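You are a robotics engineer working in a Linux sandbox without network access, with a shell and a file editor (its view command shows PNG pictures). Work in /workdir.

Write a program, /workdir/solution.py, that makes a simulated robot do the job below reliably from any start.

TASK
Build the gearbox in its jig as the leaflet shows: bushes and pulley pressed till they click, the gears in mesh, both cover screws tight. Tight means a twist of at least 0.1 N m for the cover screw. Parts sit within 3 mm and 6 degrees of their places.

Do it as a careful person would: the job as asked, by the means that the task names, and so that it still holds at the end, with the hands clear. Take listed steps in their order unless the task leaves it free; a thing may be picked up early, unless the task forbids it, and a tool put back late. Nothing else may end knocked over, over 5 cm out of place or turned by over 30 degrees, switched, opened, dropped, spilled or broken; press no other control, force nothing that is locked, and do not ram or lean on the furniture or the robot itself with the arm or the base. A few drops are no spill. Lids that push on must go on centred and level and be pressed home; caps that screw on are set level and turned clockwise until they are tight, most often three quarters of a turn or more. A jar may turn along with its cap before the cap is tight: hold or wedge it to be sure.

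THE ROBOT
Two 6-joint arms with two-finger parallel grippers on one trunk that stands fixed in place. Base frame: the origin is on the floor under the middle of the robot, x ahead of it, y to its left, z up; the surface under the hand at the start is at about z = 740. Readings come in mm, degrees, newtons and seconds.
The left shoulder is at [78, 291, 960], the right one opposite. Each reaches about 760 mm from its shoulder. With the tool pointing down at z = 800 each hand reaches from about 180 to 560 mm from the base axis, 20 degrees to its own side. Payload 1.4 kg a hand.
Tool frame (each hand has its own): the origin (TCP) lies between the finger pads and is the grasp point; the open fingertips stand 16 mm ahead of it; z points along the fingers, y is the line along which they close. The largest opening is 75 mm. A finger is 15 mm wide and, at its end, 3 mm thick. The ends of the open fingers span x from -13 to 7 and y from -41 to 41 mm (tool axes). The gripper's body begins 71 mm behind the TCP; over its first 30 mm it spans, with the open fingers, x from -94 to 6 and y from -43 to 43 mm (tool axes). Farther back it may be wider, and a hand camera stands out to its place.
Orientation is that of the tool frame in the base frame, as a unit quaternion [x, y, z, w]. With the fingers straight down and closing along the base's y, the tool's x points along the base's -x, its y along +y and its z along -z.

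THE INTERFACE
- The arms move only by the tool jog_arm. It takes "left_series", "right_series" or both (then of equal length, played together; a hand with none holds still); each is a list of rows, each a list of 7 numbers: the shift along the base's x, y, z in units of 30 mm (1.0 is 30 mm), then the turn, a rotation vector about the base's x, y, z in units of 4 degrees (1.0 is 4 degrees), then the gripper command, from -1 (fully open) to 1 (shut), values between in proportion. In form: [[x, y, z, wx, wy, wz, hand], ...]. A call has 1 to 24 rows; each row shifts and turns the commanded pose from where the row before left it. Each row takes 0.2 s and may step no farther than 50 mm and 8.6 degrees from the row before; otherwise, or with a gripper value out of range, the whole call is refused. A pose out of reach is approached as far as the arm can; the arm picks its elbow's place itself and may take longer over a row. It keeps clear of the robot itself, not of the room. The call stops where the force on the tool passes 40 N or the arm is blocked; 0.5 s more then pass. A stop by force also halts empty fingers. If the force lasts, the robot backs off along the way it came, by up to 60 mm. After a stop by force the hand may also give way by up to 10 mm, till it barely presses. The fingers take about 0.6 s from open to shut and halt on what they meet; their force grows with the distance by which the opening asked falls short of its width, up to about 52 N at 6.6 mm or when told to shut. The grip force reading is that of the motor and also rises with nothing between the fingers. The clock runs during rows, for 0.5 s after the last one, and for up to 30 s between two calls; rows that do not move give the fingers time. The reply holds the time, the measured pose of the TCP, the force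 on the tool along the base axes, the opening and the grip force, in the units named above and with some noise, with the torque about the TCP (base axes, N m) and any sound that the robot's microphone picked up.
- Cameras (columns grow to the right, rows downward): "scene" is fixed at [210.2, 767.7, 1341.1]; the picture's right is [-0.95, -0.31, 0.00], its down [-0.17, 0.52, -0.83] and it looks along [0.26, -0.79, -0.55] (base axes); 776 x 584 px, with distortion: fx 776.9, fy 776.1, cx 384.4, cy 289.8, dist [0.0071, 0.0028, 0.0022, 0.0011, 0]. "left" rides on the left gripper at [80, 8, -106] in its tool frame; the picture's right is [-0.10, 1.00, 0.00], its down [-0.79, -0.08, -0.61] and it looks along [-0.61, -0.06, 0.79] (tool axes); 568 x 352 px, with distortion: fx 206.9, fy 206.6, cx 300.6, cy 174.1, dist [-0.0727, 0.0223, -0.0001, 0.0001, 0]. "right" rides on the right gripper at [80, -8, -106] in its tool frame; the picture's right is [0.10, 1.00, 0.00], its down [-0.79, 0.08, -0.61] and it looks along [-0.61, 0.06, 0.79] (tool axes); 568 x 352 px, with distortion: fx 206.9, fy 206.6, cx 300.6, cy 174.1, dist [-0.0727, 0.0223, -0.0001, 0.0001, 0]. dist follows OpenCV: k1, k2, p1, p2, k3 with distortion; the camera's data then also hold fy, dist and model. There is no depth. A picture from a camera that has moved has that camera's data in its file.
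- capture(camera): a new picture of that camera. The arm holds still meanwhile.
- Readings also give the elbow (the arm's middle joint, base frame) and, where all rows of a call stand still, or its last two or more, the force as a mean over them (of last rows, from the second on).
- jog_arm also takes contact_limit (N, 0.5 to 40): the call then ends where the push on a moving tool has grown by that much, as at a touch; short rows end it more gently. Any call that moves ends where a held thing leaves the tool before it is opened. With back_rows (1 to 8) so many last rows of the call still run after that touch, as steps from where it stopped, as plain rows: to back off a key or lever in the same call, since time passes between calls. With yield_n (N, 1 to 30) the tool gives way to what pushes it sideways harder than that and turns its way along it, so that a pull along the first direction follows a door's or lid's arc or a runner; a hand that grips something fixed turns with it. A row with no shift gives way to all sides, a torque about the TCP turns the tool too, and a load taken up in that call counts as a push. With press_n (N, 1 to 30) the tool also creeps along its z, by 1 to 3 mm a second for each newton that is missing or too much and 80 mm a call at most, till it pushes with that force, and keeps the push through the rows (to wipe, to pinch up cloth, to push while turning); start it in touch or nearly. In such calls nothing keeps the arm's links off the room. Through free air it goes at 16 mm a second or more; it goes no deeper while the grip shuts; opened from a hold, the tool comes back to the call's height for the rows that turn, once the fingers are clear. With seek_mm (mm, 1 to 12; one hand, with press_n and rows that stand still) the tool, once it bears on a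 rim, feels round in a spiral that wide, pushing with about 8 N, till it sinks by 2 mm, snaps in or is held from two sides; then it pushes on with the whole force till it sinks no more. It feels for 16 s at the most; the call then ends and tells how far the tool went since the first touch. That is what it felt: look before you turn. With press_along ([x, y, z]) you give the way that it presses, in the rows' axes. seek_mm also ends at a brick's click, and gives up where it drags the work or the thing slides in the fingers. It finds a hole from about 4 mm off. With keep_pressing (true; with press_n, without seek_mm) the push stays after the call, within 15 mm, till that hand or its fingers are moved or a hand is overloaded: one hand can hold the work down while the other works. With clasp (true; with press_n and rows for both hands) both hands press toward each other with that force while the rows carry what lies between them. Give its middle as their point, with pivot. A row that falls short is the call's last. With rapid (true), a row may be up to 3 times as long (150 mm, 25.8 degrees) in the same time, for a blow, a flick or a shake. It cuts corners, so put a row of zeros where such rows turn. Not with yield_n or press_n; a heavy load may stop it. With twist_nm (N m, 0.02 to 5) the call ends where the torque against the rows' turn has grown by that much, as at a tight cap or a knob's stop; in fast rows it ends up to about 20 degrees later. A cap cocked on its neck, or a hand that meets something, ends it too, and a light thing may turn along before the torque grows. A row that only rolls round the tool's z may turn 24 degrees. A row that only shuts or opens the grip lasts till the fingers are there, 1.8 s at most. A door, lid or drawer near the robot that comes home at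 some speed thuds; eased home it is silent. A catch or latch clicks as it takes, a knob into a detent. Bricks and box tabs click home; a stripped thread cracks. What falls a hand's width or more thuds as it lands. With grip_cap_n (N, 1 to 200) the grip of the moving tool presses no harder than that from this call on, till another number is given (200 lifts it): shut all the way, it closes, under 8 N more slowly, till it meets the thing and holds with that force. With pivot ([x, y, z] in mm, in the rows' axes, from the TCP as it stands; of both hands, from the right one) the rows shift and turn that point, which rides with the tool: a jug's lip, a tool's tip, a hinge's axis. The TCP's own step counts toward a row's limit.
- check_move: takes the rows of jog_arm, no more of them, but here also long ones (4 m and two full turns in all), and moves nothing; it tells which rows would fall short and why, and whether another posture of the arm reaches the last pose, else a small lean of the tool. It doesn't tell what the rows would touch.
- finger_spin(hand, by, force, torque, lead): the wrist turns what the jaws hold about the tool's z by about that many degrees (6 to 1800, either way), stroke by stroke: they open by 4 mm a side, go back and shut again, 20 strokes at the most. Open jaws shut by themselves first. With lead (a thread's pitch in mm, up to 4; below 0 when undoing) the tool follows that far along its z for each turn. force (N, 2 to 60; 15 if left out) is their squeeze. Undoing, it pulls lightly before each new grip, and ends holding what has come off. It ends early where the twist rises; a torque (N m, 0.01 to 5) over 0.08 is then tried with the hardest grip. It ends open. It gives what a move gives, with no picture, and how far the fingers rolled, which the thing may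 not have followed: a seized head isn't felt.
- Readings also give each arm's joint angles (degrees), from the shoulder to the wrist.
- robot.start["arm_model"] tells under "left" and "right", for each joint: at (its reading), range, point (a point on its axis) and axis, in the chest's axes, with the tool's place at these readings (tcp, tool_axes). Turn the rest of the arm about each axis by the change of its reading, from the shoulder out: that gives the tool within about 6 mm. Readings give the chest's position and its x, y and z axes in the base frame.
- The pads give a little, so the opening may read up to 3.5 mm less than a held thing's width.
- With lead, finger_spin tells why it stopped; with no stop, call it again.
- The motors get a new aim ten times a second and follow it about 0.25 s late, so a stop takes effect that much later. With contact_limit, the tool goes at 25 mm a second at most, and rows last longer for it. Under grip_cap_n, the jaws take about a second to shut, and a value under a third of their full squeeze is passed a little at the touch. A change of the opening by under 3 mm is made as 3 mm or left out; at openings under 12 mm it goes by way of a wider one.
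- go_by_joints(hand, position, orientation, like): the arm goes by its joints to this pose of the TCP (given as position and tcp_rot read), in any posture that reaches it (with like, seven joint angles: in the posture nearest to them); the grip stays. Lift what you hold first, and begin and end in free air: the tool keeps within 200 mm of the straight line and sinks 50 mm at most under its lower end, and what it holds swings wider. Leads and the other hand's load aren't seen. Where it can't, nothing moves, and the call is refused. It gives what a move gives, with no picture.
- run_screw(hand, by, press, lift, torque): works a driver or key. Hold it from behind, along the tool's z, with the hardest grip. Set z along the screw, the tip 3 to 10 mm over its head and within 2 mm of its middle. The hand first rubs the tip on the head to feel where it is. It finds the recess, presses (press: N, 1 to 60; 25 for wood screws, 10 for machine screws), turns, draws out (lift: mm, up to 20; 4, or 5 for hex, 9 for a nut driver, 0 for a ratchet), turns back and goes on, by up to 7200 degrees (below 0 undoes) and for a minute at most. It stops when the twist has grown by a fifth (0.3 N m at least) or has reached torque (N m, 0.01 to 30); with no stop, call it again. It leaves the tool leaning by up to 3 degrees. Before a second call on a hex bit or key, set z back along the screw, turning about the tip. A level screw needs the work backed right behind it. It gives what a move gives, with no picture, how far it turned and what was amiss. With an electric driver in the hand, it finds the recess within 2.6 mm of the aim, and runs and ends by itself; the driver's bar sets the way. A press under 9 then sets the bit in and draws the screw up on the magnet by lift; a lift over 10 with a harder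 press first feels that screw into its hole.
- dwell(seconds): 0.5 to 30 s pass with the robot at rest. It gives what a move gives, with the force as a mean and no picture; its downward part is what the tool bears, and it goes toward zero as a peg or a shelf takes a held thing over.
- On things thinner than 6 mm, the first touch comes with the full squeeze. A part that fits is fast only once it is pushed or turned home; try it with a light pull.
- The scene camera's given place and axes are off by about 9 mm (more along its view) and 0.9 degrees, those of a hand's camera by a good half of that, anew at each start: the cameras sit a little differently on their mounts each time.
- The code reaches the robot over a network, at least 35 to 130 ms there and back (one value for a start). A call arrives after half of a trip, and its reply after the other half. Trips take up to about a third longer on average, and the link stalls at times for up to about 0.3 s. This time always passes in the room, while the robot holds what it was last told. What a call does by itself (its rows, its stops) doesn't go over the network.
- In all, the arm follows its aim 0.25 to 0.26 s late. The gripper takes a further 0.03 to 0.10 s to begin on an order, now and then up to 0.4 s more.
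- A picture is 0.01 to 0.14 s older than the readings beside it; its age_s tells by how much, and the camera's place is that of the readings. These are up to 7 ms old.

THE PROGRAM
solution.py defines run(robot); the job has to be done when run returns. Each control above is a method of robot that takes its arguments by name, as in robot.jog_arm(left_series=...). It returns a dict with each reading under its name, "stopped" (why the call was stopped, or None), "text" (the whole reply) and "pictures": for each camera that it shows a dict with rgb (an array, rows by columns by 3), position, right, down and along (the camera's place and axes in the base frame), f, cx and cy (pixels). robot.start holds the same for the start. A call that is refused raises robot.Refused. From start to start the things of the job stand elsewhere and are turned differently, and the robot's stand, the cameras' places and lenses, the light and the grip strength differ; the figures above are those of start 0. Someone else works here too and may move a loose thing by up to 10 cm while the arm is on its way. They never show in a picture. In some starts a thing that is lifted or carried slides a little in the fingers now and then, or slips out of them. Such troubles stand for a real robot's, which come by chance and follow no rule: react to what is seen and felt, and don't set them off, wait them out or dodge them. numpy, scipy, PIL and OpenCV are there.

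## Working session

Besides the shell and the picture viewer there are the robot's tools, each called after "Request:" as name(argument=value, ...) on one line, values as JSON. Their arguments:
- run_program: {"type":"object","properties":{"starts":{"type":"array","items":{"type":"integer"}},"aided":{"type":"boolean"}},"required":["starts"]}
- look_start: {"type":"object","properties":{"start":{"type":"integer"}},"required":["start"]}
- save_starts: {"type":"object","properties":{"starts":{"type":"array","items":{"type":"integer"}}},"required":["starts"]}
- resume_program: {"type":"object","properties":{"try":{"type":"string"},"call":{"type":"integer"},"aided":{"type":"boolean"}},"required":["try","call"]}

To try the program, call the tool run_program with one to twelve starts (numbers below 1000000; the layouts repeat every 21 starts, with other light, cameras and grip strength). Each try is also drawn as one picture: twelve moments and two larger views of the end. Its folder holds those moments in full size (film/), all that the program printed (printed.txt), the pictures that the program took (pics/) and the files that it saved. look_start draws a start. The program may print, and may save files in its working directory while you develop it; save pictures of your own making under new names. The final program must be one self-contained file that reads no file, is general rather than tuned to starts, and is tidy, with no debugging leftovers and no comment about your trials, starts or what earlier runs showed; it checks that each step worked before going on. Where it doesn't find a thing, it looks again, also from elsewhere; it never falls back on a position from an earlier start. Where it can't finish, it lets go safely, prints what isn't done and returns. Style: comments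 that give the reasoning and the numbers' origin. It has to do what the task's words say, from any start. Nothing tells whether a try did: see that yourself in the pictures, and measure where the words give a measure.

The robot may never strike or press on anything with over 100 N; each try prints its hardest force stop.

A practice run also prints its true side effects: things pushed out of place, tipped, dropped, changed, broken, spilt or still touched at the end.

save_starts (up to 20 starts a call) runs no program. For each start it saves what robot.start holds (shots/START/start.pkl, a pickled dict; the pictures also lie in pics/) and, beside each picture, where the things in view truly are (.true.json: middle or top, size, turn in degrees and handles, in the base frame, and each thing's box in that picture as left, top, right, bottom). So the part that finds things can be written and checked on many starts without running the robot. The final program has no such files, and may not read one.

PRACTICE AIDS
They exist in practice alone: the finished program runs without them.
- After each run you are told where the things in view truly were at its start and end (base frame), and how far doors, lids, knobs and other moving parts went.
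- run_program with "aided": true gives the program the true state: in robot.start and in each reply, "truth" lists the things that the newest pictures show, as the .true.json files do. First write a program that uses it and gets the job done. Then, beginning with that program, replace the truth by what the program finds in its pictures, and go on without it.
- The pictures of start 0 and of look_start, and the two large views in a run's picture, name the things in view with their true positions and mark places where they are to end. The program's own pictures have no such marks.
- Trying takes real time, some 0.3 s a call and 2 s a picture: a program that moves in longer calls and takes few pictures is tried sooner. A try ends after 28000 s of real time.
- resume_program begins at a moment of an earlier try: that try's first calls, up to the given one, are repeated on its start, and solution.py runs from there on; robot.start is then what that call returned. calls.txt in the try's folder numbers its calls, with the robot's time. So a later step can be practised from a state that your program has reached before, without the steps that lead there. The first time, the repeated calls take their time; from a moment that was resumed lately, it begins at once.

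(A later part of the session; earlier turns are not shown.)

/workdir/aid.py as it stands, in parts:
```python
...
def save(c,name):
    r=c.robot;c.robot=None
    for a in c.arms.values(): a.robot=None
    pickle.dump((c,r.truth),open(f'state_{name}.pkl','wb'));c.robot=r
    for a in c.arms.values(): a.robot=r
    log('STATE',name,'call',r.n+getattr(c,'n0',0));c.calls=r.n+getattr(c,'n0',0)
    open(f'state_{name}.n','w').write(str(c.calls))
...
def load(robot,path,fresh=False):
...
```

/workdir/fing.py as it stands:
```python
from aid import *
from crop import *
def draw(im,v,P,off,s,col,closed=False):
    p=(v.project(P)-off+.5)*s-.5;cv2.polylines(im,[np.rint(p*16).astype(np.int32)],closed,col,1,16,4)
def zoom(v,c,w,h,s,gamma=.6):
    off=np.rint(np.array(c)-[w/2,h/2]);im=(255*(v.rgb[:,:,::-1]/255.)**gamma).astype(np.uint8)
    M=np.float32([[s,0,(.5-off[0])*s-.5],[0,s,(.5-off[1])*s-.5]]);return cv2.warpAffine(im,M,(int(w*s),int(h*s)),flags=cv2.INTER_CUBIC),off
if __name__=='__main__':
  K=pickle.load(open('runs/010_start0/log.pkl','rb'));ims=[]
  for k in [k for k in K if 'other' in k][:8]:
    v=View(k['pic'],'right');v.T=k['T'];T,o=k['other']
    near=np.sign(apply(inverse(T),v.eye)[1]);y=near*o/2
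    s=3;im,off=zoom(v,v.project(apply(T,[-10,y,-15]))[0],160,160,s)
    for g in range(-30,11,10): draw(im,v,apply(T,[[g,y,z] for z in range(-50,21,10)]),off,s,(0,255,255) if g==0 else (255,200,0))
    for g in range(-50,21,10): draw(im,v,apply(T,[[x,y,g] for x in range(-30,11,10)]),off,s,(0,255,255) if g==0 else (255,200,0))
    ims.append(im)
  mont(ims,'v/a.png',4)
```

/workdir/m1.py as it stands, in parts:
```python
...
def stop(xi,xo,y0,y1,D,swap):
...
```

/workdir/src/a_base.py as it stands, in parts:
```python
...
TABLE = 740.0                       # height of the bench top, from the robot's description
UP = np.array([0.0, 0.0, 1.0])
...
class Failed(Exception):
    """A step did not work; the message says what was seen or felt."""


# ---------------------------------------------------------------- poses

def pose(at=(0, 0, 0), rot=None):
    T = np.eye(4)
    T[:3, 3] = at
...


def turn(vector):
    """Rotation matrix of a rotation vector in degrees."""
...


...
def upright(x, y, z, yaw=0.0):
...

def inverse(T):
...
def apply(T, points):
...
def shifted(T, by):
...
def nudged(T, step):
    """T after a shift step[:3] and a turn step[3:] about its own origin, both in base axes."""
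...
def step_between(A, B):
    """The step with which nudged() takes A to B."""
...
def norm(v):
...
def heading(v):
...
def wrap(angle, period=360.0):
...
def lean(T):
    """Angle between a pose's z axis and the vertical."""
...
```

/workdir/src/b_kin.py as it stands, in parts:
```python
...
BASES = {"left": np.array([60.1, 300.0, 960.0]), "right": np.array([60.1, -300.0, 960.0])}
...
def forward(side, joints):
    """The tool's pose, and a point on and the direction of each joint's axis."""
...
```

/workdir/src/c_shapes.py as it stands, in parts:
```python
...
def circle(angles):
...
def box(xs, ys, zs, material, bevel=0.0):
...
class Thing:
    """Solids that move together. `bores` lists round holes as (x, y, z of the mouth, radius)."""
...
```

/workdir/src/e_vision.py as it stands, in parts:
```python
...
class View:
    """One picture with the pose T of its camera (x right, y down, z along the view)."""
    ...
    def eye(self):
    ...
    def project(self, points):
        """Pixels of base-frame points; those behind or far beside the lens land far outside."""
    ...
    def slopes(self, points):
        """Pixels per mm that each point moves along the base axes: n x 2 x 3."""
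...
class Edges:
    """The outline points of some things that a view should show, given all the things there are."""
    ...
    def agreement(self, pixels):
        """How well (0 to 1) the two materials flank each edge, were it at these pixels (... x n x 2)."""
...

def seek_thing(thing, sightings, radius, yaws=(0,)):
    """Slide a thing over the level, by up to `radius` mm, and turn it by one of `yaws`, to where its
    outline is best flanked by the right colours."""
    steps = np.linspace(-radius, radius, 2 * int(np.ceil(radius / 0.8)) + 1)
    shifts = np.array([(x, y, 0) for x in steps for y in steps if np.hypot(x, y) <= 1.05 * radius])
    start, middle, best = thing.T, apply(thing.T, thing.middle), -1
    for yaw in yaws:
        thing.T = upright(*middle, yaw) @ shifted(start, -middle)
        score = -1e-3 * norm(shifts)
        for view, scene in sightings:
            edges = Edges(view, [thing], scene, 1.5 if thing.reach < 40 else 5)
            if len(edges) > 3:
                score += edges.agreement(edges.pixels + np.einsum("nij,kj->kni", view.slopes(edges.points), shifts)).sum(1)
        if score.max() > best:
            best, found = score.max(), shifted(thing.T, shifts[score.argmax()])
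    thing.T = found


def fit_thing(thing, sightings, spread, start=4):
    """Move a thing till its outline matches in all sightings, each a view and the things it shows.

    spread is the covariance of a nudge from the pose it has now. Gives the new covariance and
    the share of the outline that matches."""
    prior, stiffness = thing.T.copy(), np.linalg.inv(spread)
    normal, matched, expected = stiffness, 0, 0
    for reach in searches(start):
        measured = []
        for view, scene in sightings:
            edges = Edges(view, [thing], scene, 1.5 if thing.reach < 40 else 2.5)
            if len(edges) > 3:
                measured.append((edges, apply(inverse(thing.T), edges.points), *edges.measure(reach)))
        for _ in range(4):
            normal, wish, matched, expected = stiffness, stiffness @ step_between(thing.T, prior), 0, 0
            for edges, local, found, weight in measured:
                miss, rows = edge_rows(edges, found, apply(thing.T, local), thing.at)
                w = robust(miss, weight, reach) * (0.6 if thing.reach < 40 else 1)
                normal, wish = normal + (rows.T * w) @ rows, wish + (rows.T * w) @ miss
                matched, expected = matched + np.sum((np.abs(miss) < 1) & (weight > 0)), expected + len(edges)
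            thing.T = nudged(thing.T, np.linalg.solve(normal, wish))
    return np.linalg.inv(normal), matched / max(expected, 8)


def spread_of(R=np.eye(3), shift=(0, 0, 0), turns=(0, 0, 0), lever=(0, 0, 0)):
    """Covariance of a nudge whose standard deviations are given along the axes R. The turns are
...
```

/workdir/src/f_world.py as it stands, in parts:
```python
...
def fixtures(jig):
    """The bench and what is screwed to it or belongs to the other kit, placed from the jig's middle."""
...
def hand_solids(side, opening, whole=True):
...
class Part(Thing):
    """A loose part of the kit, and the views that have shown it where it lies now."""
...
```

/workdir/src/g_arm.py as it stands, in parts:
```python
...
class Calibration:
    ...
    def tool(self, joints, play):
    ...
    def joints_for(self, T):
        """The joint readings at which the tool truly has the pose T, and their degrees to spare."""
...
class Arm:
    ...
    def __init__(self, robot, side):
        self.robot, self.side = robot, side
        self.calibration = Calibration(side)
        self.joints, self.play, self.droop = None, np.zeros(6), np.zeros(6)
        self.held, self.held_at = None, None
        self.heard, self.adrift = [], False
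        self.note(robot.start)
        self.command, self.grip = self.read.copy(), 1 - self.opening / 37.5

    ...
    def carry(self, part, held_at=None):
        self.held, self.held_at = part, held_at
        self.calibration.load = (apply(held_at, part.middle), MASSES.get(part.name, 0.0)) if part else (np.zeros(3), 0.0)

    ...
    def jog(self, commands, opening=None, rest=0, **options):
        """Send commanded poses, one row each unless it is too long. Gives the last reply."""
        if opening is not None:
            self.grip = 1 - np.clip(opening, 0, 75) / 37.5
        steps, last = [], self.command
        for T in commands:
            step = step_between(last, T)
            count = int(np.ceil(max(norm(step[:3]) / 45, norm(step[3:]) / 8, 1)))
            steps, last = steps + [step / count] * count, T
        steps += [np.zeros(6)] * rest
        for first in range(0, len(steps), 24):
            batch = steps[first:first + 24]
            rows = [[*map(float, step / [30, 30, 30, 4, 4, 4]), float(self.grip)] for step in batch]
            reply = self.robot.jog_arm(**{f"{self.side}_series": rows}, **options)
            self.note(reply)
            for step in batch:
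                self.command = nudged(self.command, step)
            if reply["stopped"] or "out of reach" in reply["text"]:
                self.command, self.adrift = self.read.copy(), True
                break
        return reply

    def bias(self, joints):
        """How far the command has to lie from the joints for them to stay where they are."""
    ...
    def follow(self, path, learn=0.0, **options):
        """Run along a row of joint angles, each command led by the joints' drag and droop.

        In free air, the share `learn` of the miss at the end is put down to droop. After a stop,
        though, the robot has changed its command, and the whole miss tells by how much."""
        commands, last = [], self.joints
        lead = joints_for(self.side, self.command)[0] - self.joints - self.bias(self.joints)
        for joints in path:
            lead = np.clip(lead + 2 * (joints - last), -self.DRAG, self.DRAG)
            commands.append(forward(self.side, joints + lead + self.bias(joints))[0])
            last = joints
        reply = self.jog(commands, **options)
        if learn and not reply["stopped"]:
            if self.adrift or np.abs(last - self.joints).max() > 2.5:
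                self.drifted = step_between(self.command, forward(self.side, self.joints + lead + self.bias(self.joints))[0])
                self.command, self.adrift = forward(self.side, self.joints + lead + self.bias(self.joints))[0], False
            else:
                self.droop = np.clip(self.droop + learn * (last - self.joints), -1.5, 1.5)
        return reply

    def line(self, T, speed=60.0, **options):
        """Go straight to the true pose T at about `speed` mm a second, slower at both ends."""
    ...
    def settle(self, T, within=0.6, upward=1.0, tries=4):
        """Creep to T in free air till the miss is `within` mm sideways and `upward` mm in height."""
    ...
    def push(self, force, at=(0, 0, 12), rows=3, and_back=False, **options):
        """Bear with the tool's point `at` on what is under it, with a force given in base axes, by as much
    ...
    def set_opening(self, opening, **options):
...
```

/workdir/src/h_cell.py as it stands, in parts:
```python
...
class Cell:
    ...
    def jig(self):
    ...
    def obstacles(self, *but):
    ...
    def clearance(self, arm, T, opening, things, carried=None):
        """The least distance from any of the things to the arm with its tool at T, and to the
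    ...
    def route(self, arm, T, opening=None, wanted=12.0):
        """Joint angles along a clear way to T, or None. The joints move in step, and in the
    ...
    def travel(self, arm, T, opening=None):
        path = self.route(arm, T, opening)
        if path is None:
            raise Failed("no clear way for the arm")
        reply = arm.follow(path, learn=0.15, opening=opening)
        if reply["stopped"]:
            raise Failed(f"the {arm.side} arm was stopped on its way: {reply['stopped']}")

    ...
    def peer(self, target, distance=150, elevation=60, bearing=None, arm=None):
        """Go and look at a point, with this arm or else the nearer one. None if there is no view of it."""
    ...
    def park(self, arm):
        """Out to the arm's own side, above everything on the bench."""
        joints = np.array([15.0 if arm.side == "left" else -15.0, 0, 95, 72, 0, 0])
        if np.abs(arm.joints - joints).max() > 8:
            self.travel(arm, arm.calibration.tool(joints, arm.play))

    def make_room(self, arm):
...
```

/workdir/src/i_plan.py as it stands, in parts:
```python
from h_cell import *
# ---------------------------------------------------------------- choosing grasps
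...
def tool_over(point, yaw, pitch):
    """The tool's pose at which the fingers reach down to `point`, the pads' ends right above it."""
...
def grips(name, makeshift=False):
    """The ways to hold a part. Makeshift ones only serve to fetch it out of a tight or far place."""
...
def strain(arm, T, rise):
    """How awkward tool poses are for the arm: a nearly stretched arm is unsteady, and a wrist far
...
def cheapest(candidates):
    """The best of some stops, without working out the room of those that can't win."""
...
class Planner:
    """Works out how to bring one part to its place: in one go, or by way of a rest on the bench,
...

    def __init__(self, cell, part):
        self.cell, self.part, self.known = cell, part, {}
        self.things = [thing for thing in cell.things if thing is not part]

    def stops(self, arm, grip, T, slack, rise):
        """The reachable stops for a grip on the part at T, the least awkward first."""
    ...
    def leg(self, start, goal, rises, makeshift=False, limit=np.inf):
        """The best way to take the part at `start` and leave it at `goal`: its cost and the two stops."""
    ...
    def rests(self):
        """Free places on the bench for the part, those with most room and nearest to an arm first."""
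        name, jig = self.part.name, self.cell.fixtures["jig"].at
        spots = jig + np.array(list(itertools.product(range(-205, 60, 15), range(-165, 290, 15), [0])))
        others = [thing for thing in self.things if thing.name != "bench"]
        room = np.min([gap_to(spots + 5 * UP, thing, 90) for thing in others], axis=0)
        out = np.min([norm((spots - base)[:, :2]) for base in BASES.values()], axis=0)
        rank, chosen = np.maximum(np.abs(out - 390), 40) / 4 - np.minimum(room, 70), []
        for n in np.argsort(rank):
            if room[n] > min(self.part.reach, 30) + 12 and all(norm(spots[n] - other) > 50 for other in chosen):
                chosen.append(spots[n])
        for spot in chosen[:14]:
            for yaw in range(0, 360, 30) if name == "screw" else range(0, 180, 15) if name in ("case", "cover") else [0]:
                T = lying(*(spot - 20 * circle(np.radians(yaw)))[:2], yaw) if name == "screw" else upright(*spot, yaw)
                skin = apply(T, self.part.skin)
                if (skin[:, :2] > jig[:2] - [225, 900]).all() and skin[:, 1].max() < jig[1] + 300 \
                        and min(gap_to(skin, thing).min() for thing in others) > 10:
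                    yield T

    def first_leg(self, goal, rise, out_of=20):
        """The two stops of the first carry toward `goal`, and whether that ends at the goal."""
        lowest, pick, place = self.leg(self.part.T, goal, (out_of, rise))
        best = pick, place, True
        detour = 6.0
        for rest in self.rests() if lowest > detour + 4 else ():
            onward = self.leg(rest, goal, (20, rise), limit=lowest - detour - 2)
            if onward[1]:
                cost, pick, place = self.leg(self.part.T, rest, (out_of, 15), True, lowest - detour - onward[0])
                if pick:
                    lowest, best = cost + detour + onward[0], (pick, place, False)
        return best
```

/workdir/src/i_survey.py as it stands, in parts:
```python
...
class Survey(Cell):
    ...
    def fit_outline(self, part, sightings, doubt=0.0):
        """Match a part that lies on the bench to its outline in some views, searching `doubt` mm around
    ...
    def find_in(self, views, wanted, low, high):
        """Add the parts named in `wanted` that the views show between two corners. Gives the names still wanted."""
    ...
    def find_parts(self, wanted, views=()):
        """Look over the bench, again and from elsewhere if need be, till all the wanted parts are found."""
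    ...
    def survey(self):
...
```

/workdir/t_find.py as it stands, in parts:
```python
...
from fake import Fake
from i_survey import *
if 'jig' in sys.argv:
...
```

```bash
cd /workdir; cp -r src src_bak_ctx6 
python - <<'E'
import re
def sub(f,a,b,n=1):
    s=open(f).read(); assert a in s,(f,a); open(f,'w').write(s.replace(a,b,n))
sub('src/a_base.py','''    """A step did not work; the message says what was seen or felt."""
''','''    """A step did not work; the message says what was seen or felt."""


class Lost(Failed):
    """A part is not where it was thought to be."""
''')
sub('src/g_arm.py','''                self.command, self.adrift = self.read.copy(), True
                break
''','''                self.command, self.adrift = self.read.copy(), True
                if self.held and "left the tool" in reply["text"]:
                    raise Lost(f"the {self.held.name} slipped out of the fingers")
                break
''')
sub('src/g_arm.py','''                self.drifted = step_between(self.command, forward(self.side, self.joints + lead + self.bias(self.joints))[0])
''','')
sub('src/g_arm.py','''        self.held, self.held_at = None, None
''','''        self.held, self.held_at, self.taken_at = None, None, None
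''')
sub('src/g_arm.py','''        self.held, self.held_at = part, held_at
''','''        self.held, self.held_at, self.taken_at = part, held_at, held_at
''')
s=open('src/e_vision.py').read()
a=s.index('def seek_thing');b=s.index('def fit_thing')
s=s[:a]+'''def seek_thing(thing, sightings, radius, turns=(0,), axes=np.eye(3)):
    """Slide a thing in the plane of the first two `axes`, by up to `radius` mm, and turn it about the
    third by one of `turns`, to where its outline is best flanked by the right colours."""
    steps = np.linspace(-radius, radius, 2 * int(np.ceil(radius / 0.8)) + 1)
    shifts = np.array([(x, y, 0) for x in steps for y in steps if np.hypot(x, y) <= 1.05 * radius]) @ axes.T
    start, middle, best = thing.T, apply(thing.T, thing.middle), -np.inf
    for angle in turns:
        thing.T = pose(middle, turn(angle * axes[:, 2])) @ shifted(start, -middle)
        score = -1e-3 * norm(shifts)
        for view, scene in sightings:
            edges = Edges(view, [thing], scene, 1.5 if thing.reach < 40 else 5)
            if len(edges) > 3:
                score += edges.agreement(edges.pixels + np.einsum("nij,kj->kni", view.slopes(edges.points), shifts)).sum(1)
        if score.max() > best:
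            best, found = score.max(), shifted(thing.T, shifts[score.argmax()])
    thing.T = found


'''+s[b:]
open('src/e_vision.py','w').write(s)

sub('src/h_cell.py','''        path = self.route(arm, T, opening)
        if path is None:
            raise Failed("no clear way for the arm")
''','''        path = self.route(arm, T, opening)
        if path is None and self.park(arm):
            path = self.route(arm, T, opening)
        if path is None:
            raise Failed("no clear way for the arm")
''')
sub('src/h_cell.py','''        """Out to the arm's own side, above everything on the bench."""
        joints = np.array([15.0 if arm.side == "left" else -15.0, 0, 95, 72, 0, 0])
        if np.abs(arm.joints - joints).max() > 8:
            self.travel(arm, arm.calibration.tool(joints, arm.play))
''','''        """Out to the arm's own side, above everything on the bench. Tells whether it had to go."""
        joints = np.array([15.0 if arm.side == "left" else -15.0, 0, 95, 72, 0, 0])
        if np.abs(arm.joints - joints).max() < 8:
            return False
        path = self.route(arm, arm.calibration.tool(joints, arm.play))
        if path is None or arm.follow(path, learn=0.15)["stopped"]:
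            raise Failed(f"the {arm.side} arm can't get out of the way")
        return True
''')

s=open('src/i_plan.py').read()
s=s.replace('from h_cell import *','from i_survey import *')
s=s.replace('''    def __init__(self, cell, part):
        self.cell, self.part, self.known = cell, part, {}
        self.things = [thing for thing in cell.things if thing is not part]
''','''    def __init__(self, cell, part, things=None):
        self.cell, self.part, self.known = cell, part, {}
        self.things = [thing for thing in things or cell.things if thing is not part]
        self.lift = 25 if part.name in RACK else 20         # a shaft stands 14 mm deep in the rack
''')
s=s.replace('''name, jig = self.part.name, self.cell.fixtures["jig"].at''','''name, jig = self.part.name, self.cell.jig''')
a=s.index('    def first_leg')
s=s[:a]+'''    def can_take(self):
        return any(cheapest(self.stops(arm, grip, self.part.T, grip.slack, self.lift))
                   for grip in grips(self.part.name, True) for arm in self.cell.arms.values())

    def to_rest(self, goal, rise, limit=np.inf, later=None):
        """The two stops of a carry to a rest from which `goal` is reached at a cost under `limit`.
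        `later` is the planner for the bench as it will be by then."""
        best = None, None
        for rest in self.rests():
            onward = (later or self).leg(rest, goal, (self.lift, rise), limit=limit - 2)
            if onward[1]:
                cost, pick, place = self.leg(self.part.T, rest, (self.lift, 15), True, limit - onward[0])
                if pick:
                    limit, best = cost + onward[0], (pick, place)
        return best

    def first_leg(self, goal, rise):
        """The two stops of the first carry toward `goal`, and whether that ends at the goal."""
        cost, pick, place = self.leg(self.part.T, goal, (self.lift, rise))
        # A rest on the way costs time and one more grasp, and a shaft won't stand on the bench.
        if cost > 10 and self.part.name not in RACK:
            detour = self.to_rest(goal, rise, cost - 6)
            if detour[0]:
                return *detour, False
        if not pick:
            raise Failed(f"no hand can bring the {self.part.name} to its place")
        return pick, place, True
'''
open('src/i_plan.py','w').write(s)
E
git mv 2>/dev/null; mv src/i_plan.py src/j_plan.py; mv src/j_hands.py src/k_hands.py
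cat > src/k_hands.py <<'E'
from j_plan import *
# ---------------------------------------------------------------- taking, holding and putting down

# Where to try a part that misses its hole: the chamfers catch it from about a millimetre off.
SEARCH = np.vstack([np.zeros((2, 3)), 1.2 * circle(np.radians([0, 180, 60, 240, 120, 300])),
                    2.3 * circle(np.radians(np.arange(12) * 150))])


class Hands(Survey):
    """Takes parts and brings them to where they are wanted."""

    def locate(self, part, view, doubt=0.0):
        """Refine where a part lies, from a new view; with a `doubt` in mm, search that far first."""
        part.sightings = ([] if doubt else part.sightings[-3:]) + [(view, self.scene(view))]
        before = part.T.copy()
        share = self.fit_outline(part, part.sightings, doubt)
        self.tell("locate", part.name, round(share, 2), step_between(before, part.T))
        if share < 0.3:
            part.T = before
            raise Lost(f"the {part.name} is no longer where it was")

    def take(self, part, stop):
        arm = stop.arm
        self.make_room(arm)
        part.T = stop.part_T
        target = lambda height=0.0: shifted(part.T @ stop.grip.T, height * UP)
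        self.travel(arm, target(stop.rise), stop.opening)
        for height in (7, 0):
            view = self.look(arm)
            if part.name not in RACK:
                self.locate(part, view, 6 if height else 0)
            arm.line(target(height), 40 if height else 12, learn=0.5)
        arm.settle(target(), 1.2, 0.8)
        self.tell("at grasp", step_between(arm.T, target()))
        arm.jog([], 0, rest=7)
        self.tell("opening", arm.opening, stop.grip.width)
        if not -3.5 < arm.opening - stop.grip.width < 1.5:
            raise Lost(f"the fingers did not close on the {part.name}")
        stood, nominal = part.T, inverse(stop.grip.T)
        arm.held, arm.held_at, part.sightings = part, nominal, []
        self.look(arm)
        # The pads centre the part and square it to them; in their plane it stays as it stood.
        arm.carry(part, nudged(nominal, step_between(nominal, inverse(arm.T) @ stood) * [1, 0, 1, 0, 1, 0]))
        arm.line(shifted(arm.T, stop.rise * UP), 30, learn=0.5)
        self.check_hold(arm)

    def check_hold(self, arm):
        """See how the held part sits in the fingers; it may have slid between the pads."""
        part, arm.held_at = arm.held, arm.taken_at
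        if arm.opening < 4:
            raise Lost(f"the {part.name} is no longer in the fingers")
        view = self.look(arm)
        sighting = [(view, self.scene(view))]
        fit = lambda: fit_thing(part, sighting, spread_of(arm.T, (0.6, 0.3, 0.6), (0.3, 0.7, 0.3), part.at - apply(arm.T, (0, 0, 10))))[1]
        share, seen = fit(), part.T
        arm.held_at = inverse(arm.T) @ seen
        self.tell("in hand", part.name, round(share, 2), step_between(arm.taken_at, arm.held_at), arm.opening, self.truth(part))
        if share < 0.6:
            part.T = arm.T @ arm.taken_at
            seek_thing(part, sighting, 7, range(-16, 17, 4), arm.T[:3, [2, 0, 1]])
            other = fit()
            self.tell("slid?", round(other, 2), step_between(arm.taken_at, inverse(arm.T) @ part.T))
            if other > max(MATCH, share + 0.15):
                arm.carry(part, inverse(arm.T) @ part.T)
        arm.place(arm.T)

    def carry(self, part, pick, place):
        """Take a part at one stop and hold it above the other."""
        self.tell("=====", part.name, self.describe(pick), "->", self.describe(place))
        self.take(part, pick)
        self.travel(pick.arm, shifted(place.part_T @ inverse(pick.arm.held_at), place.rise * UP))
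        self.check_hold(pick.arm)

    def hover(self, arm, goal, height, within=0.5):
        """Hold the part `height` above the pose `goal`, by sight."""
        self.lower(arm, goal, height, 30, learn=0.5)
        self.check_hold(arm)
        arm.settle(shifted(goal @ inverse(arm.held_at), height * UP), within)
        self.tell("hover", step_between(arm.held.T, shifted(goal, height * UP)))

    def lower(self, arm, goal, height, speed=12, **options):
        """Send the held part straight to `height` above `goal`; gives the height that it got to."""
        arm.line(shifted(goal @ inverse(arm.held_at), height * UP), speed, **options)
        return arm.held.at[2] - goal[2, 3]

    def thread(self, arm, goal, mouth, force):
        """Start the held part into its hole, or onto its shaft, which it meets `mouth` mm above `goal`.

        The arm is too soft to slide a part about, so it sets it down, bears on it to let the chamfers
        guide it, and lifts it to try again a little aside. Gives the goal as it was found."""
        for number, aside in enumerate(SEARCH):
            aim = shifted(goal, aside)
            if number % 4 == 0:
                self.hover(arm, aim, mouth + 3)
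            else:
                self.lower(arm, aim, mouth + 3, learn=0.2)
                arm.settle(shifted(aim @ inverse(arm.held_at), (mouth + 2.5) * UP), 0.6, 1.2, 2)
            height = self.lower(arm, aim, mouth - 4.5, 10)
            self.tell("try", number, aside[:2], arm.held.at - goal[:3, 3])
            for _ in range(2):
                if height > mouth - 3.2:
                    arm.push(-force / 2 * UP, arm.held_at[:3, 3], 2)
                    height = arm.held.at[2] - goal[2, 3]
                    self.tell("  pushed", arm.held.at - goal[:3, 3], arm.force)
            if height < mouth - 3.2:
                return shifted(goal, (arm.held.at - goal[:3, 3]) * [0.5, 0.5, 0])
            self.lower(arm, aim, mouth + 3, 20)
        raise Failed(f"the {arm.held.name} would not go in")

    def let_go(self, arm, at, rise):
        """Open a little, leaving the part at the pose `at`, and go straight up."""
        arm.held.T = at
        arm.carry(None)
        arm.jog([], arm.opening + 8, rest=5)
        arm.line(shifted(arm.T, rise * UP), 30, learn=0.3)

    def set_down(self, place):
        self.hover(place.arm, place.part_T, 4, 1.0)
        self.lower(place.arm, place.part_T, -1.5)
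        self.let_go(place.arm, place.part_T, place.rise)

    def bring(self, part, goal, rise):
        """Carry a part to `rise` mm above `goal`, by way of a rest if need be. Gives the stop there."""
        for _ in range(4):
            pick, place, final = Planner(self, part).first_leg(goal, rise)
            self.carry(part, pick, place)
            if final:
                return place
            self.set_down(place)
        raise Failed(f"the {part.name} gets no nearer to its place")

    def press_home(self, arm, top, opening):
        """Press on the point `top` with the fingertips till the snap is heard. The kit's push fits take up to 25 N."""
        R = arm.T[:3, :3]
        corner = min(((4, 0, 13), (-3.8, 0, 13)), key=lambda corner: R[2] @ corner)
        on_top = pose(top + 3 * UP - R @ corner, R)
        for forces in ((24, 32), (30, 36), (36, 36)):
            arm.line(shifted(on_top, 7 * UP), 30, learn=0.3)
            if "snap" in arm.heard:
                break
            arm.set_opening(opening)
            self.look(arm)
            arm.settle(shifted(on_top, 4 * UP), 0.8, 1.5)
            arm.line(shifted(on_top, -3 * UP), 12)
            self.tell("on top", step_between(on_top, arm.T), arm.force)
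            for force in forces:
                if "snap" not in arm.heard:
                    arm.push(-force * UP, corner, 5, and_back=True)
                    self.tell("press", force, step_between(on_top, arm.T), arm.force, arm.heard)
        arm.line(shifted(on_top, 14 * UP), 30, learn=0.3)
        if "snap" not in arm.heard:
            raise Failed("it did not click")

    def find_again(self, part):
        """Look for a part that is not where it was: near there first, then over the whole bench."""
        self.parts.remove(part)
        near = np.r_[part.at[:2], TABLE]
        self.keep_off = [Thing("part", [box((-130, 130), (-130, 130), (0, 27), UNKNOWN)], pose(near))]
        views = [view for view in (self.peer(near, 240, 70), self.peer(near, 200, 50)) if view]
        low, high = self.jig[:2] + OUR_SIDE
        if self.find_in(views, [part.name], np.maximum(near[:2] - 160, low), np.minimum(near[:2] + 160, high)):
            self.find_parts([part.name])
        self.keep_off = []
        self.tell("found again", part.name, near, self.truth(self.parts[-1]))
E
cat > src/l_job.py <<'E'
from k_hands import *
# ---------------------------------------------------------------- the job

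class Step:
    """One part of the leaflet: its place (y from the jig's middle, foot above the bench) and how far above
    that it first meets its hole or shaft. A gear meets the teeth of its mate `mesh` mm above its place."""

    def __init__(self, name, y, foot, mouth, mesh=0, teeth=0):
        self.name, self.y, self.foot, self.mouth, self.mesh, self.teeth = name, y, foot, mouth, mesh, teeth
        self.rise = max(20, mouth + (16 if name in RACK else 8))

    def goal(self, jig):
        return upright(*(jig + (0, self.y, self.foot)), 90)


# The leaflet's order, with the kit's measures.
LEAFLET = [Step("case", 0, 10, 7), Step("bush", 31.5, 12, 6), Step("bush", 0, 12, 6), Step("bush", -31.5, 12, 6),
           Step("stepped shaft", 31.5, 12, 14), Step("short shaft", 0, 12, 14), Step("black shaft", -31.5, 12, 14),
           Step("cream gear", 0, 26, 32), Step("pinion", 31.5, 26, 46, 8, 12), Step("spacer", -31.5, 26, 52),
           Step("blue gear", -31.5, 35, 43, 17, 30), Step("cover", 0, 36, 23),
           Step("screw", 65, 29, 30), Step("screw", -65, 29, 30), Step("pulley", 31.5, 60, 12)]
# The fingers can't follow these right down: so far above their places they are let go and drop.
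DROP = {"spacer": 8, "screw": 17}
COVER_TOP = TABLE + 59


class Job(Hands):
    """Builds the gearbox."""

    def __init__(self, robot):
        super().__init__(robot)
        self.built = {}                     # the part that each finished step has put in

    def loose(self, name):
        return [part for part in self.parts if part.name == name and part not in self.built.values()]

    def fetch_early(self):
        """Bring forward the parts that the growing gearbox would hide from the hands."""
        for number, step in enumerate(LEAFLET):
            earlier = {other.name for other in LEAFLET[:number]} - {step.name}
            then = [thing for thing in self.things if thing.name not in earlier]
            then += [Part(other.name, other.goal(self.jig)) for other in LEAFLET[:number]]
            for part in self.loose(step.name):
                later = Planner(self, part, then)
                if step.name not in RACK and not later.can_take():
                    pick, place = Planner(self, part).to_rest(*self.release(step), later=later)
                    self.tell("early", part.name, part.at, pick is not None)
                    if pick:
                        self.carry(part, pick, place)
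                        self.set_down(place)

    def release(self, step):
        """The pose at which a step's part is let go, and from how high above that it comes."""
        drop = DROP.get(step.name, 0)
        return shifted(step.goal(self.jig), drop * UP), max(20, step.rise - drop)

    def mesh(self, arm, goal, step):
        """Lower a gear between the teeth of its mate, turning it where tooth meets tooth. Bearing on the mate
        may drag that along, so every other turn is made lifted. Gives the goal turned to suit."""
        self.lower(arm, goal, step.mesh + 2, 25)
        for number in range(14):
            # Steps of 0.38 of a tooth never come back to the same place.
            aim = goal @ upright(0, 0, 0, wrap(0.38 * number, 1) * 360 / step.teeth)
            if arm.calibration.joints_for(aim @ inverse(arm.held_at))[1] < 0.5:
                continue
            if number % 2 == 0 < number:
                self.lower(arm, arm.held.T, 3)
                self.lower(arm, aim, step.mesh + 2)
            height = self.lower(arm, aim, step.mesh - 6)
            self.tell("mesh", number, round(height, 1), arm.force)
            if height < step.mesh - 3:
                return aim
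        raise Failed(f"the {step.name} would not mesh")

    def insert(self, step, part):
        """Bring a part to its place and let go of it there. Gives the arm that did it."""
        place = self.bring(part, *self.release(step))
        arm, drop = place.arm, DROP.get(step.name, 0)
        arm.heard.clear()
        goal = self.thread(arm, place.part_T, step.mouth - drop, 1.2 if step.name == "screw" else 4)
        if step.teeth:
            goal = self.mesh(arm, goal, step)
        pressed = step.name in ("bush", "pulley")
        height = self.lower(arm, goal, 0 if drop or pressed else -3, 20)
        self.tell("down", round(height, 1), arm.force)
        for twist in (1, -1, 2, -2):
            if height > 2 and not drop and not pressed:
                height = self.lower(arm, goal @ upright(0, 0, 0, twist), -3)
                self.tell("wiggle", twist, round(height, 1), arm.force)
        self.let_go(arm, shifted(place.part_T, -drop * UP), 12 if pressed else place.rise)
        if pressed:
            self.press_home(arm, part.at + (part.high[2] + 1) * UP, 0 if step.name == "bush" else 12)
        return arm

    def measure(self, part, view):
        """How much of a part's outline a view shows about its place, and how high it stands above that."""
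        place = part.T
        share = fit_thing(part, [(view, self.scene(view))], spread_of(shift=(0.4, 0.4, 3), turns=(1, 1, 0.3), lever=part.at - part.centre))[1]
        self.tell("measure", part.name, round(share, 2), step_between(place, part.T), self.truth(part))
        height, part.T = part.at[2] - place[2, 3], place
        return share, height

    def strokes(self, screw):
        """The arm and the pitch with which a screw's head can be turned farthest in one stroke, and the yaws of that."""
        head, things, best = np.r_[screw.at[:2], COVER_TOP + 3], self.obstacles(screw), (np.inf,)
        for arm, pitch in itertools.product(self.arms.values(), range(15, 56, 5)):
            yaws = heading(head - BASES[arm.side]) + np.arange(90, -91, -7.5)
            poses = np.array([tool_over(head, yaw, pitch) for yaw in yaws])
            costs = strain(arm, poses, 20)
            for n in np.flatnonzero(costs < np.inf):
                if self.clearance(arm, poses[n], 18, things) < 2:
                    costs[n] = np.inf
            for first, count in itertools.product(range(len(yaws)), range(5, 18, 2)):
                if first + count <= len(yaws):
                    cost = costs[first:first + count].max() + 48 / (count - 1) + ((pitch - 25) / 15) ** 2
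                    best = min(best, (cost, arm, pitch, yaws[first:first + count]), key=lambda plan: plan[0])
        if best[0] == np.inf:
            raise Failed("no hand can turn the screw")
        self.tell("strokes", best[0], best[1].side, best[2], best[3][[0, -1]])
        return best[1:]

    def tighten(self, screw):
        arm, pitch, yaws = self.strokes(screw)
        at = lambda height, yaw: tool_over(np.r_[screw.at[:2], COVER_TOP + height], yaw, pitch)
        along = lambda height, yaws: [arm.calibration.joints_for(at(height, yaw))[0] for yaw in yaws]
        self.make_room(arm)
        self.travel(arm, at(20, yaws[0]), 18)
        seat, proud, tests = screw.T, 6.2, [.1, .1, .15, .2, .25, .3, .4, .5]
        for stroke in range(int(3400 / (yaws[0] - yaws[-1]))):
            screw.T = shifted(seat, proud * UP)
            if stroke % 3 == 0 or proud < 1:
                self.measure(screw, self.look(arm))
            height = max(proud - 1, 0.3)
            arm.line(at(height + 2, yaws[0]), 20, learn=0.3)
            arm.settle(at(height + 1.5, yaws[0]), 1, 1.5, 2)
            arm.line(at(height, yaws[0]), 8)
            if proud < 2:
                arm.push(-1.5 * UP, rows=2)
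            miss = step_between(at(height, yaws[0]), arm.T)[:3]
            arm.jog([], 0, rest=5)
            start, opening = arm.T, arm.opening
            reply = arm.follow(along(height - (1 if stroke < 3 else 0.3), yaws), twist_nm=tests[0])
            done = -step_between(start, arm.T)[5]
            proud = max(0, proud - done / 360)
            self.tell("stroke", stroke, tests[0], miss, opening, arm.opening, "done %.0f proud %.1f" % (done, proud), arm.torque, arm.force)
            if reply["stopped"] and proud < 1:
                tests.pop(0)
            arm.set_opening(18)
            arm.line(shifted(arm.T, 3 * UP), 20)
            if not tests or "crack" in arm.heard:
                break
            arm.follow(along(height + 3.5, np.linspace(yaws[0] - done, yaws[0], int(abs(done) / 7.5) + 2)), learn=0.2)
        screw.T = seat
        arm.line(shifted(arm.T, 20 * UP))
        self.measure(screw, self.look(arm))

    def do(self, step):
        for attempt in range(4):
            part = min(self.loose(step.name), key=lambda part: norm(part.at - step.goal(self.jig)[:3, 3]))
            try:
                arm = self.insert(step, part)
            except Lost as trouble:
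                self.tell("LOST", trouble)
                for arm in self.arms.values():
                    arm.carry(None)
                    if arm.at[2] < TABLE + 130:
                        arm.set_opening(min(75, arm.opening + 10))
                        arm.line(shifted(arm.T, 25 * UP), 30, learn=0.3)
                        self.look(arm)
                self.tell("truth", self.truth(part))
                self.find_again(part)
                continue
            self.measure(part, self.look(arm))
            if step.name == "screw":
                self.tighten(part)
            if step.name == "case":
                self.landmarks.append(part)
            self.built[step] = part
            return
        raise Failed(f"the {step.name} keeps getting lost")

    def build(self):
        try:
            self.survey()
            for part in self.parts:
                self.tell("found", part.name, self.truth(part))
            self.fetch_early()
            for step in LEAFLET:
                self.do(step)
            print("The gearbox is built.")
        except Failed as trouble:
            print(f"Gave up: {trouble}. Not done:", ", ".join(step.name for step in LEAFLET if step not in self.built))
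        for arm in self.arms.values():
            self.park(arm)


def run(robot):
    Job(robot).build()
E
cat > dev_run.py <<'E'
"""runs the job from src with logging; truth (if aided) is only logged"""
import sys,os,pickle,time,traceback; sys.path.insert(0,'/workdir/src')
from l_job import *
np.set_printoptions(linewidth=220,suppress=True,precision=1)
KIND={'gearbox case':'case','gearbox cover':'cover','flanged bush':'bush','cream double gear':'cream gear','brass pinion':'pinion','gear spacer':'spacer','cover screw':'screw','red pulley':'pulley'}
def log(*a):
    with open('log.txt','a') as f: print(*[round(float(x),2) if isinstance(x,(float,np.floating)) else x for x in a],file=f)
class Spy:
    def __init__(s,robot): s.r=robot;s.start=robot.start;s.Refused=robot.Refused;s.known={};s.n=0;s.pics=0;s.truth=robot.start.get('truth');s.t=0
    def __getattr__(s,name):
        def f(**k):
            r=getattr(s.r,name)(**k);s.n+=1;s.last=r;s.t=r.get('time_s',s.t)
            if r.get('truth'): s.truth=r['truth']
            if name=='capture': s.pics+=1
            else:
                h=[l for l in r['text'].split('\n') if l.startswith('heard') or 'out of reach' in l]
                if h or r['stopped']: log('  !!',s.n,*h,(r['stopped'] or '')[:110])
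            return r
        return f
class Dev(Job):
    def tell(s,*a):
        if a[0]=='look' and a[2] and norm(a[4][:3])<1.5: return
        log(*a,*(['#%d t%.0f cpu%.0f'%(s.robot.n,s.robot.t,time.process_time())] if a[0] in('=====','LOST','strokes','jig') else []))
    def truth(s,p):
        ts=[t for t in s.robot.truth or [] if KIND.get(t['name'],t['name'])==p.name]
        if not ts: return 'est %s'%p.centre
        t=min(ts,key=lambda t:norm(np.array(t['centre'])-p.centre))
        return 'true %s tilt %s | est-true %s lean %.1f'%(t['centre'],t.get('tilt'),p.centre-t['centre'],lean(p.T))
    def describe(s,st):
        T=st.T;yaw=heading(np.cross(T[:3,1],UP));p=np.degrees(np.arctan2(T[:3,2]@circle(np.radians(yaw)),-T[2,2]))
        return '%s y%d p%d at%s room%.1f least%.1f'%(st.arm.side[0],yaw,round(p),T[:3,3].round(),st.room,st.least)
    def look(s,arm):
        v=super().look(arm)
        with open('log.pkl','ab') as f: pickle.dump(dict(name='%d'%s.robot.n,pic=s.robot.last['pictures'][arm.side],side=arm.side,T=v.T,opening=arm.opening,mount=arm.calibration.mount,jig=s.jig,truth=s.robot.truth,held=arm.held and arm.held.name,parts=[(p.name,p.T.copy()) for p in s.parts]),f)
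        return v
def run(robot):
    j=Dev(Spy(robot))
    try: j.build()
    except Exception: log(traceback.format_exc());print('EXC')
    log('END calls',j.robot.n,'pics',j.robot.pics,'t',j.robot.t,'cpu',time.process_time())
E
cat > solution.py <<'E'
import sys; sys.path.insert(0,'/workdir')
from dev_run import run
E
python -c "import dev_run"; df -h /workdir | tail -1; du -sh runs; nproc; free -g | head -2
```

```text
/dev/vda        252G  3.4G   78G   5% /
642M	runs
2
               total        used        free      shared  buff/cache   available
Mem:               3           0           3           0           0           3
```

```bash
cd /workdir; ls runs/020_start0/pics | head -8; ls runs/020_start0/pics | wc -l; head -8 runs/020_start0/calls.txt; cat views.py; python - <<'E'
import pickle,sys
sys.path.insert(0,'src')
K=pickle.load(open('runs/020_start0/log.pkl','rb'));print({k:(v if k!='rgb' else v.shape) for k,v in K[0]['pic'].items()})
E
```

```text
065_left.json
065_left.png
067_left.json
067_left.png
070_left.json
070_left.png
072_left.json
072_left.png
142
1 2.8 s jog_arm
2 6.0 s jog_arm
3 6.0 s capture
4 9.6 s jog_arm
5 9.7 s capture
6 14.2 s jog_arm
7 14.2 s capture
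8 20.3 s jog_arm
from fing import *
def all_views(starts=(0,1,19,5)):
    out=[]
    for s in starts:
        logg=pickle.load(open(f'/workdir/runs/007_start{s}/log.pkl','rb'));cal=pickle.load(open(f'/workdir/cal_{s}.pkl','rb'))
        parts=true_things(logg[0]['truth'])
        for i,T,C,n in cal:
            if n>200: out.append(dict(s=s,i=i,pic=logg[i]['pic'],side=logg[i]['side'],T=T,C=C,parts=parts,jig=logg[0]['jig'],opening=logg[i]['opening']))
    return out
def mk(d):
    v=View(d['pic'],d['side']);v.T=d['T'].copy();return v
def closest(name,n,minel=15):
    R=[]
    for d in all_views():
        for p in d['parts']:
            if p.name!=name: continue
            l=apply(inverse(d['T']),apply(p.T,np.array([p.low,p.high,p.middle])))
            if (l[:,2]>0).all() and (np.abs(l[:,0]/l[:,2])<1.35).all() and (l[:,1]/l[:,2]>-.85).all() and l[2,1]/l[2,2]<(-.1 if abs(l[2,0]/l[2,2])<.8 else .3): R.append((norm(l[2]),d,p))
    return [(d,p) for r,d,p in sorted(R,key=lambda r:r[0])[:n]]
if __name__=='__main__':
    ims=[]
    for name,w in(('case',220),('cover',220),('screw',75)):
        for d,p in closest(name,4):
            v=mk(d);s=480/w;im,off=zoom(v,v.project(apply(p.T,p.middle))[0],w,w*.72,s);ims.append(im);print(name,d['s'],d['i'],norm(v.eye-p.at).round())
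    mont(ims,'v/a.png',4)
{'position': array([441.1, 128.1, 870.1]), 'right': array([0.6035, 0.7956, 0.0529]), 'down': array([ 0.4048, -0.3628,  0.8394]), 'along': array([ 0.687 , -0.4852, -0.5411]), 'f': 206.9, 'cx': 300.6, 'cy': 174.1, 'fy': 206.6, 'dist': array([-0.0727,  0.0223, -0.0001,  0.0001,  0.    ]), 'model': 'radial', 'age_s': 0.038, 'rgb': (352, 568, 3)}
```

```bash
cd /workdir; python - <<'E'
s=open('dev_run.py').read()
s=s.replace("pic=s.robot.last['pictures'][arm.side],","pic={k:x for k,x in s.robot.last['pictures'][arm.side].items() if k!='rgb'},")
open('dev_run.py','w').write(s)
E
cat > sh.py <<'E'
"""sh.py RUNDIRPREFIX call,call,.. [w] [lines] [cols] : the looks nearest to these calls, with the model's outline -> v/a.png"""
import sys,glob,pickle; sys.path.insert(0,'/workdir/src')
from l_job import *
from PIL import Image
def looks(run):
    d=glob.glob(f'/workdir/runs/{run}*')[0] if not run.startswith('/') else run;K=[]
    with open(d+'/log.pkl','rb') as f:
        while 1:
            try: k=pickle.load(f);k['dir']=d;k['n']=int(k['name']);K.append(k)
            except EOFError: return K
def mk(k):
    p=dict(k['pic']);p['rgb']=np.array(Image.open(f"{k['dir']}/pics/{k['n']:03d}_{k['side']}.png").convert('RGB'));v=View(p,k['side']);v.T=k['T'].copy()
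    v.hands=[Thing('h',hand_solids(k['side'],k['opening'],False),v.T@inverse(k['mount']))];return v
def overlay(k,w=200,s=3.2,centre=None,lines=True,gamma=.65):
    v=mk(k);parts=[Part(n,T) for n,T in k['parts']];fx=list(fixtures(k['jig'][:2]).values())
    c=v.project(apply(v.hands[0].T,(0,0,14)) if centre is None else centre)[0] if w<560 else np.array([284,176])
    h=w*.7 if w<560 else 352;off=c-[w/2,h/2]
    im=cv2.warpAffine((255*(v.rgb/255.)**gamma).astype(np.uint8),np.array([[s,0,(.5-off[0])*s-.5],[0,s,(.5-off[1])*s-.5]]),(int(w*s),int(h*s)),flags=cv2.INTER_CUBIC)
    if lines:
        e=Edges(v,parts+fx[1:4],parts+fx+v.hands,2.5)
        for p in (e.pixels-off+.5)*s-.5: cv2.circle(im,tuple(np.rint(p*16).astype(int)),14,(0,255,255),-1,16,4)
    cv2.putText(im,k['name'],(5,18),0,.6,(255,255,255),2)
    return im
def mont(ims,cols,f='/workdir/v/a.png'):
    ims=ims+[ims[0]*0]*(-len(ims)%cols);Image.fromarray(np.vstack([np.hstack(ims[i:i+cols]) for i in range(0,len(ims),cols)])).save(f)
if __name__=='__main__':
    K=looks(sys.argv[1]);w=float(sys.argv[3]) if len(sys.argv)>3 else 200;cols=int(sys.argv[5]) if len(sys.argv)>5 else 2
    mont([overlay(min(K,key=lambda k:abs(k['n']-n)),w,1300/cols/w,lines=len(sys.argv)<5 or sys.argv[4]=='1') for n in eval('['+sys.argv[2]+']')],cols)
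E
```

```text
(no output)
```

Request:
run_program(starts=[0], aided=true)

```text
start 0: the program ran to its end; ended at 1224 s after 724 calls; force stops 0; side effects: none; picture: runs/027_start0/film.png
truly, at the start (base frame, mm): gearbox case middle [391.0, 157.0, 753.0], turned -94.0 degrees; stepped shaft middle [380.0, -160.0, 774.0], turned -90.0 degrees; short shaft middle [415.0, -160.0, 767.0], turned -90.0 degrees; black shaft middle [450.0, -160.0, 777.0], turned -90.0 degrees; brass pinion middle [394.0, -211.0, 753.0], turned 7.0 degrees; cream double gear middle [415.0, 25.0, 753.0], turned 174.0 degrees; gear spacer middle [403.0, -34.0, 744.0], turned 98.0 degrees; blue gear middle [612.0, -216.0, 748.0], turned -130.0 degrees; gearbox cover middle [556.0, 287.0, 751.0], turned 40.0 degrees; flanged bush middle [338.0, -68.0, 747.0], turned -143.0 degrees; flanged bush middle [347.0, 279.0, 747.0], turned 52.0 degrees; flanged bush middle [534.0, -105.0, 747.0], turned -109.0 degrees; cover screw middle [457.0, 132.0, 744.0], turned 156.0 degrees; cover screw middle [626.0, 36.0, 744.0], turned -154.0 degrees; red pulley middle [584.0, 177.0, 747.0], turned 82.0 degrees; long socket screw middle [384.0, -272.0, 806.0], turned -90.0 degrees
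truly, at the end (base frame, mm): gearbox case middle [540.0, 40.0, 763.0], turned -90.0 degrees; stepped shaft middle [540.0, 72.0, 782.0], turned -62.0 degrees; short shaft middle [540.0, 40.0, 775.0], turned -70.0 degrees; black shaft middle [540.0, 8.0, 785.0], turned -79.0 degrees; brass pinion middle [541.0, 72.0, 779.0], turned 43.0 degrees; cream double gear middle [540.0, 40.0, 779.0], turned -157.0 degrees; blue gear middle [540.0, 8.0, 784.0], turned -99.0 degrees; gearbox cover middle [540.0, 40.0, 787.0], turned -91.0 degrees; flanged bush middle [540.0, 72.0, 759.0], turned -81.0 degrees; cover screw middle [540.0, 105.0, 786.0], turned -97.0 degrees; cover screw middle [626.0, 36.0, 744.0], turned -154.0 degrees; red pulley middle [591.0, 187.0, 747.0], turned 83.0 degrees; guide column middle [385.0, -340.0, 794.0], turned -90.0 degrees; long socket screw middle [384.0, -272.0, 806.0], turned -90.0 degrees; long socket screw middle [416.0, -272.0, 806.0], turned -90.0 degrees; guide column middle [430.0, -340.0, 794.0], turned -90.0 degrees
Gave up: no hand can bring the screw to its place. Not done: screw, pulley
```

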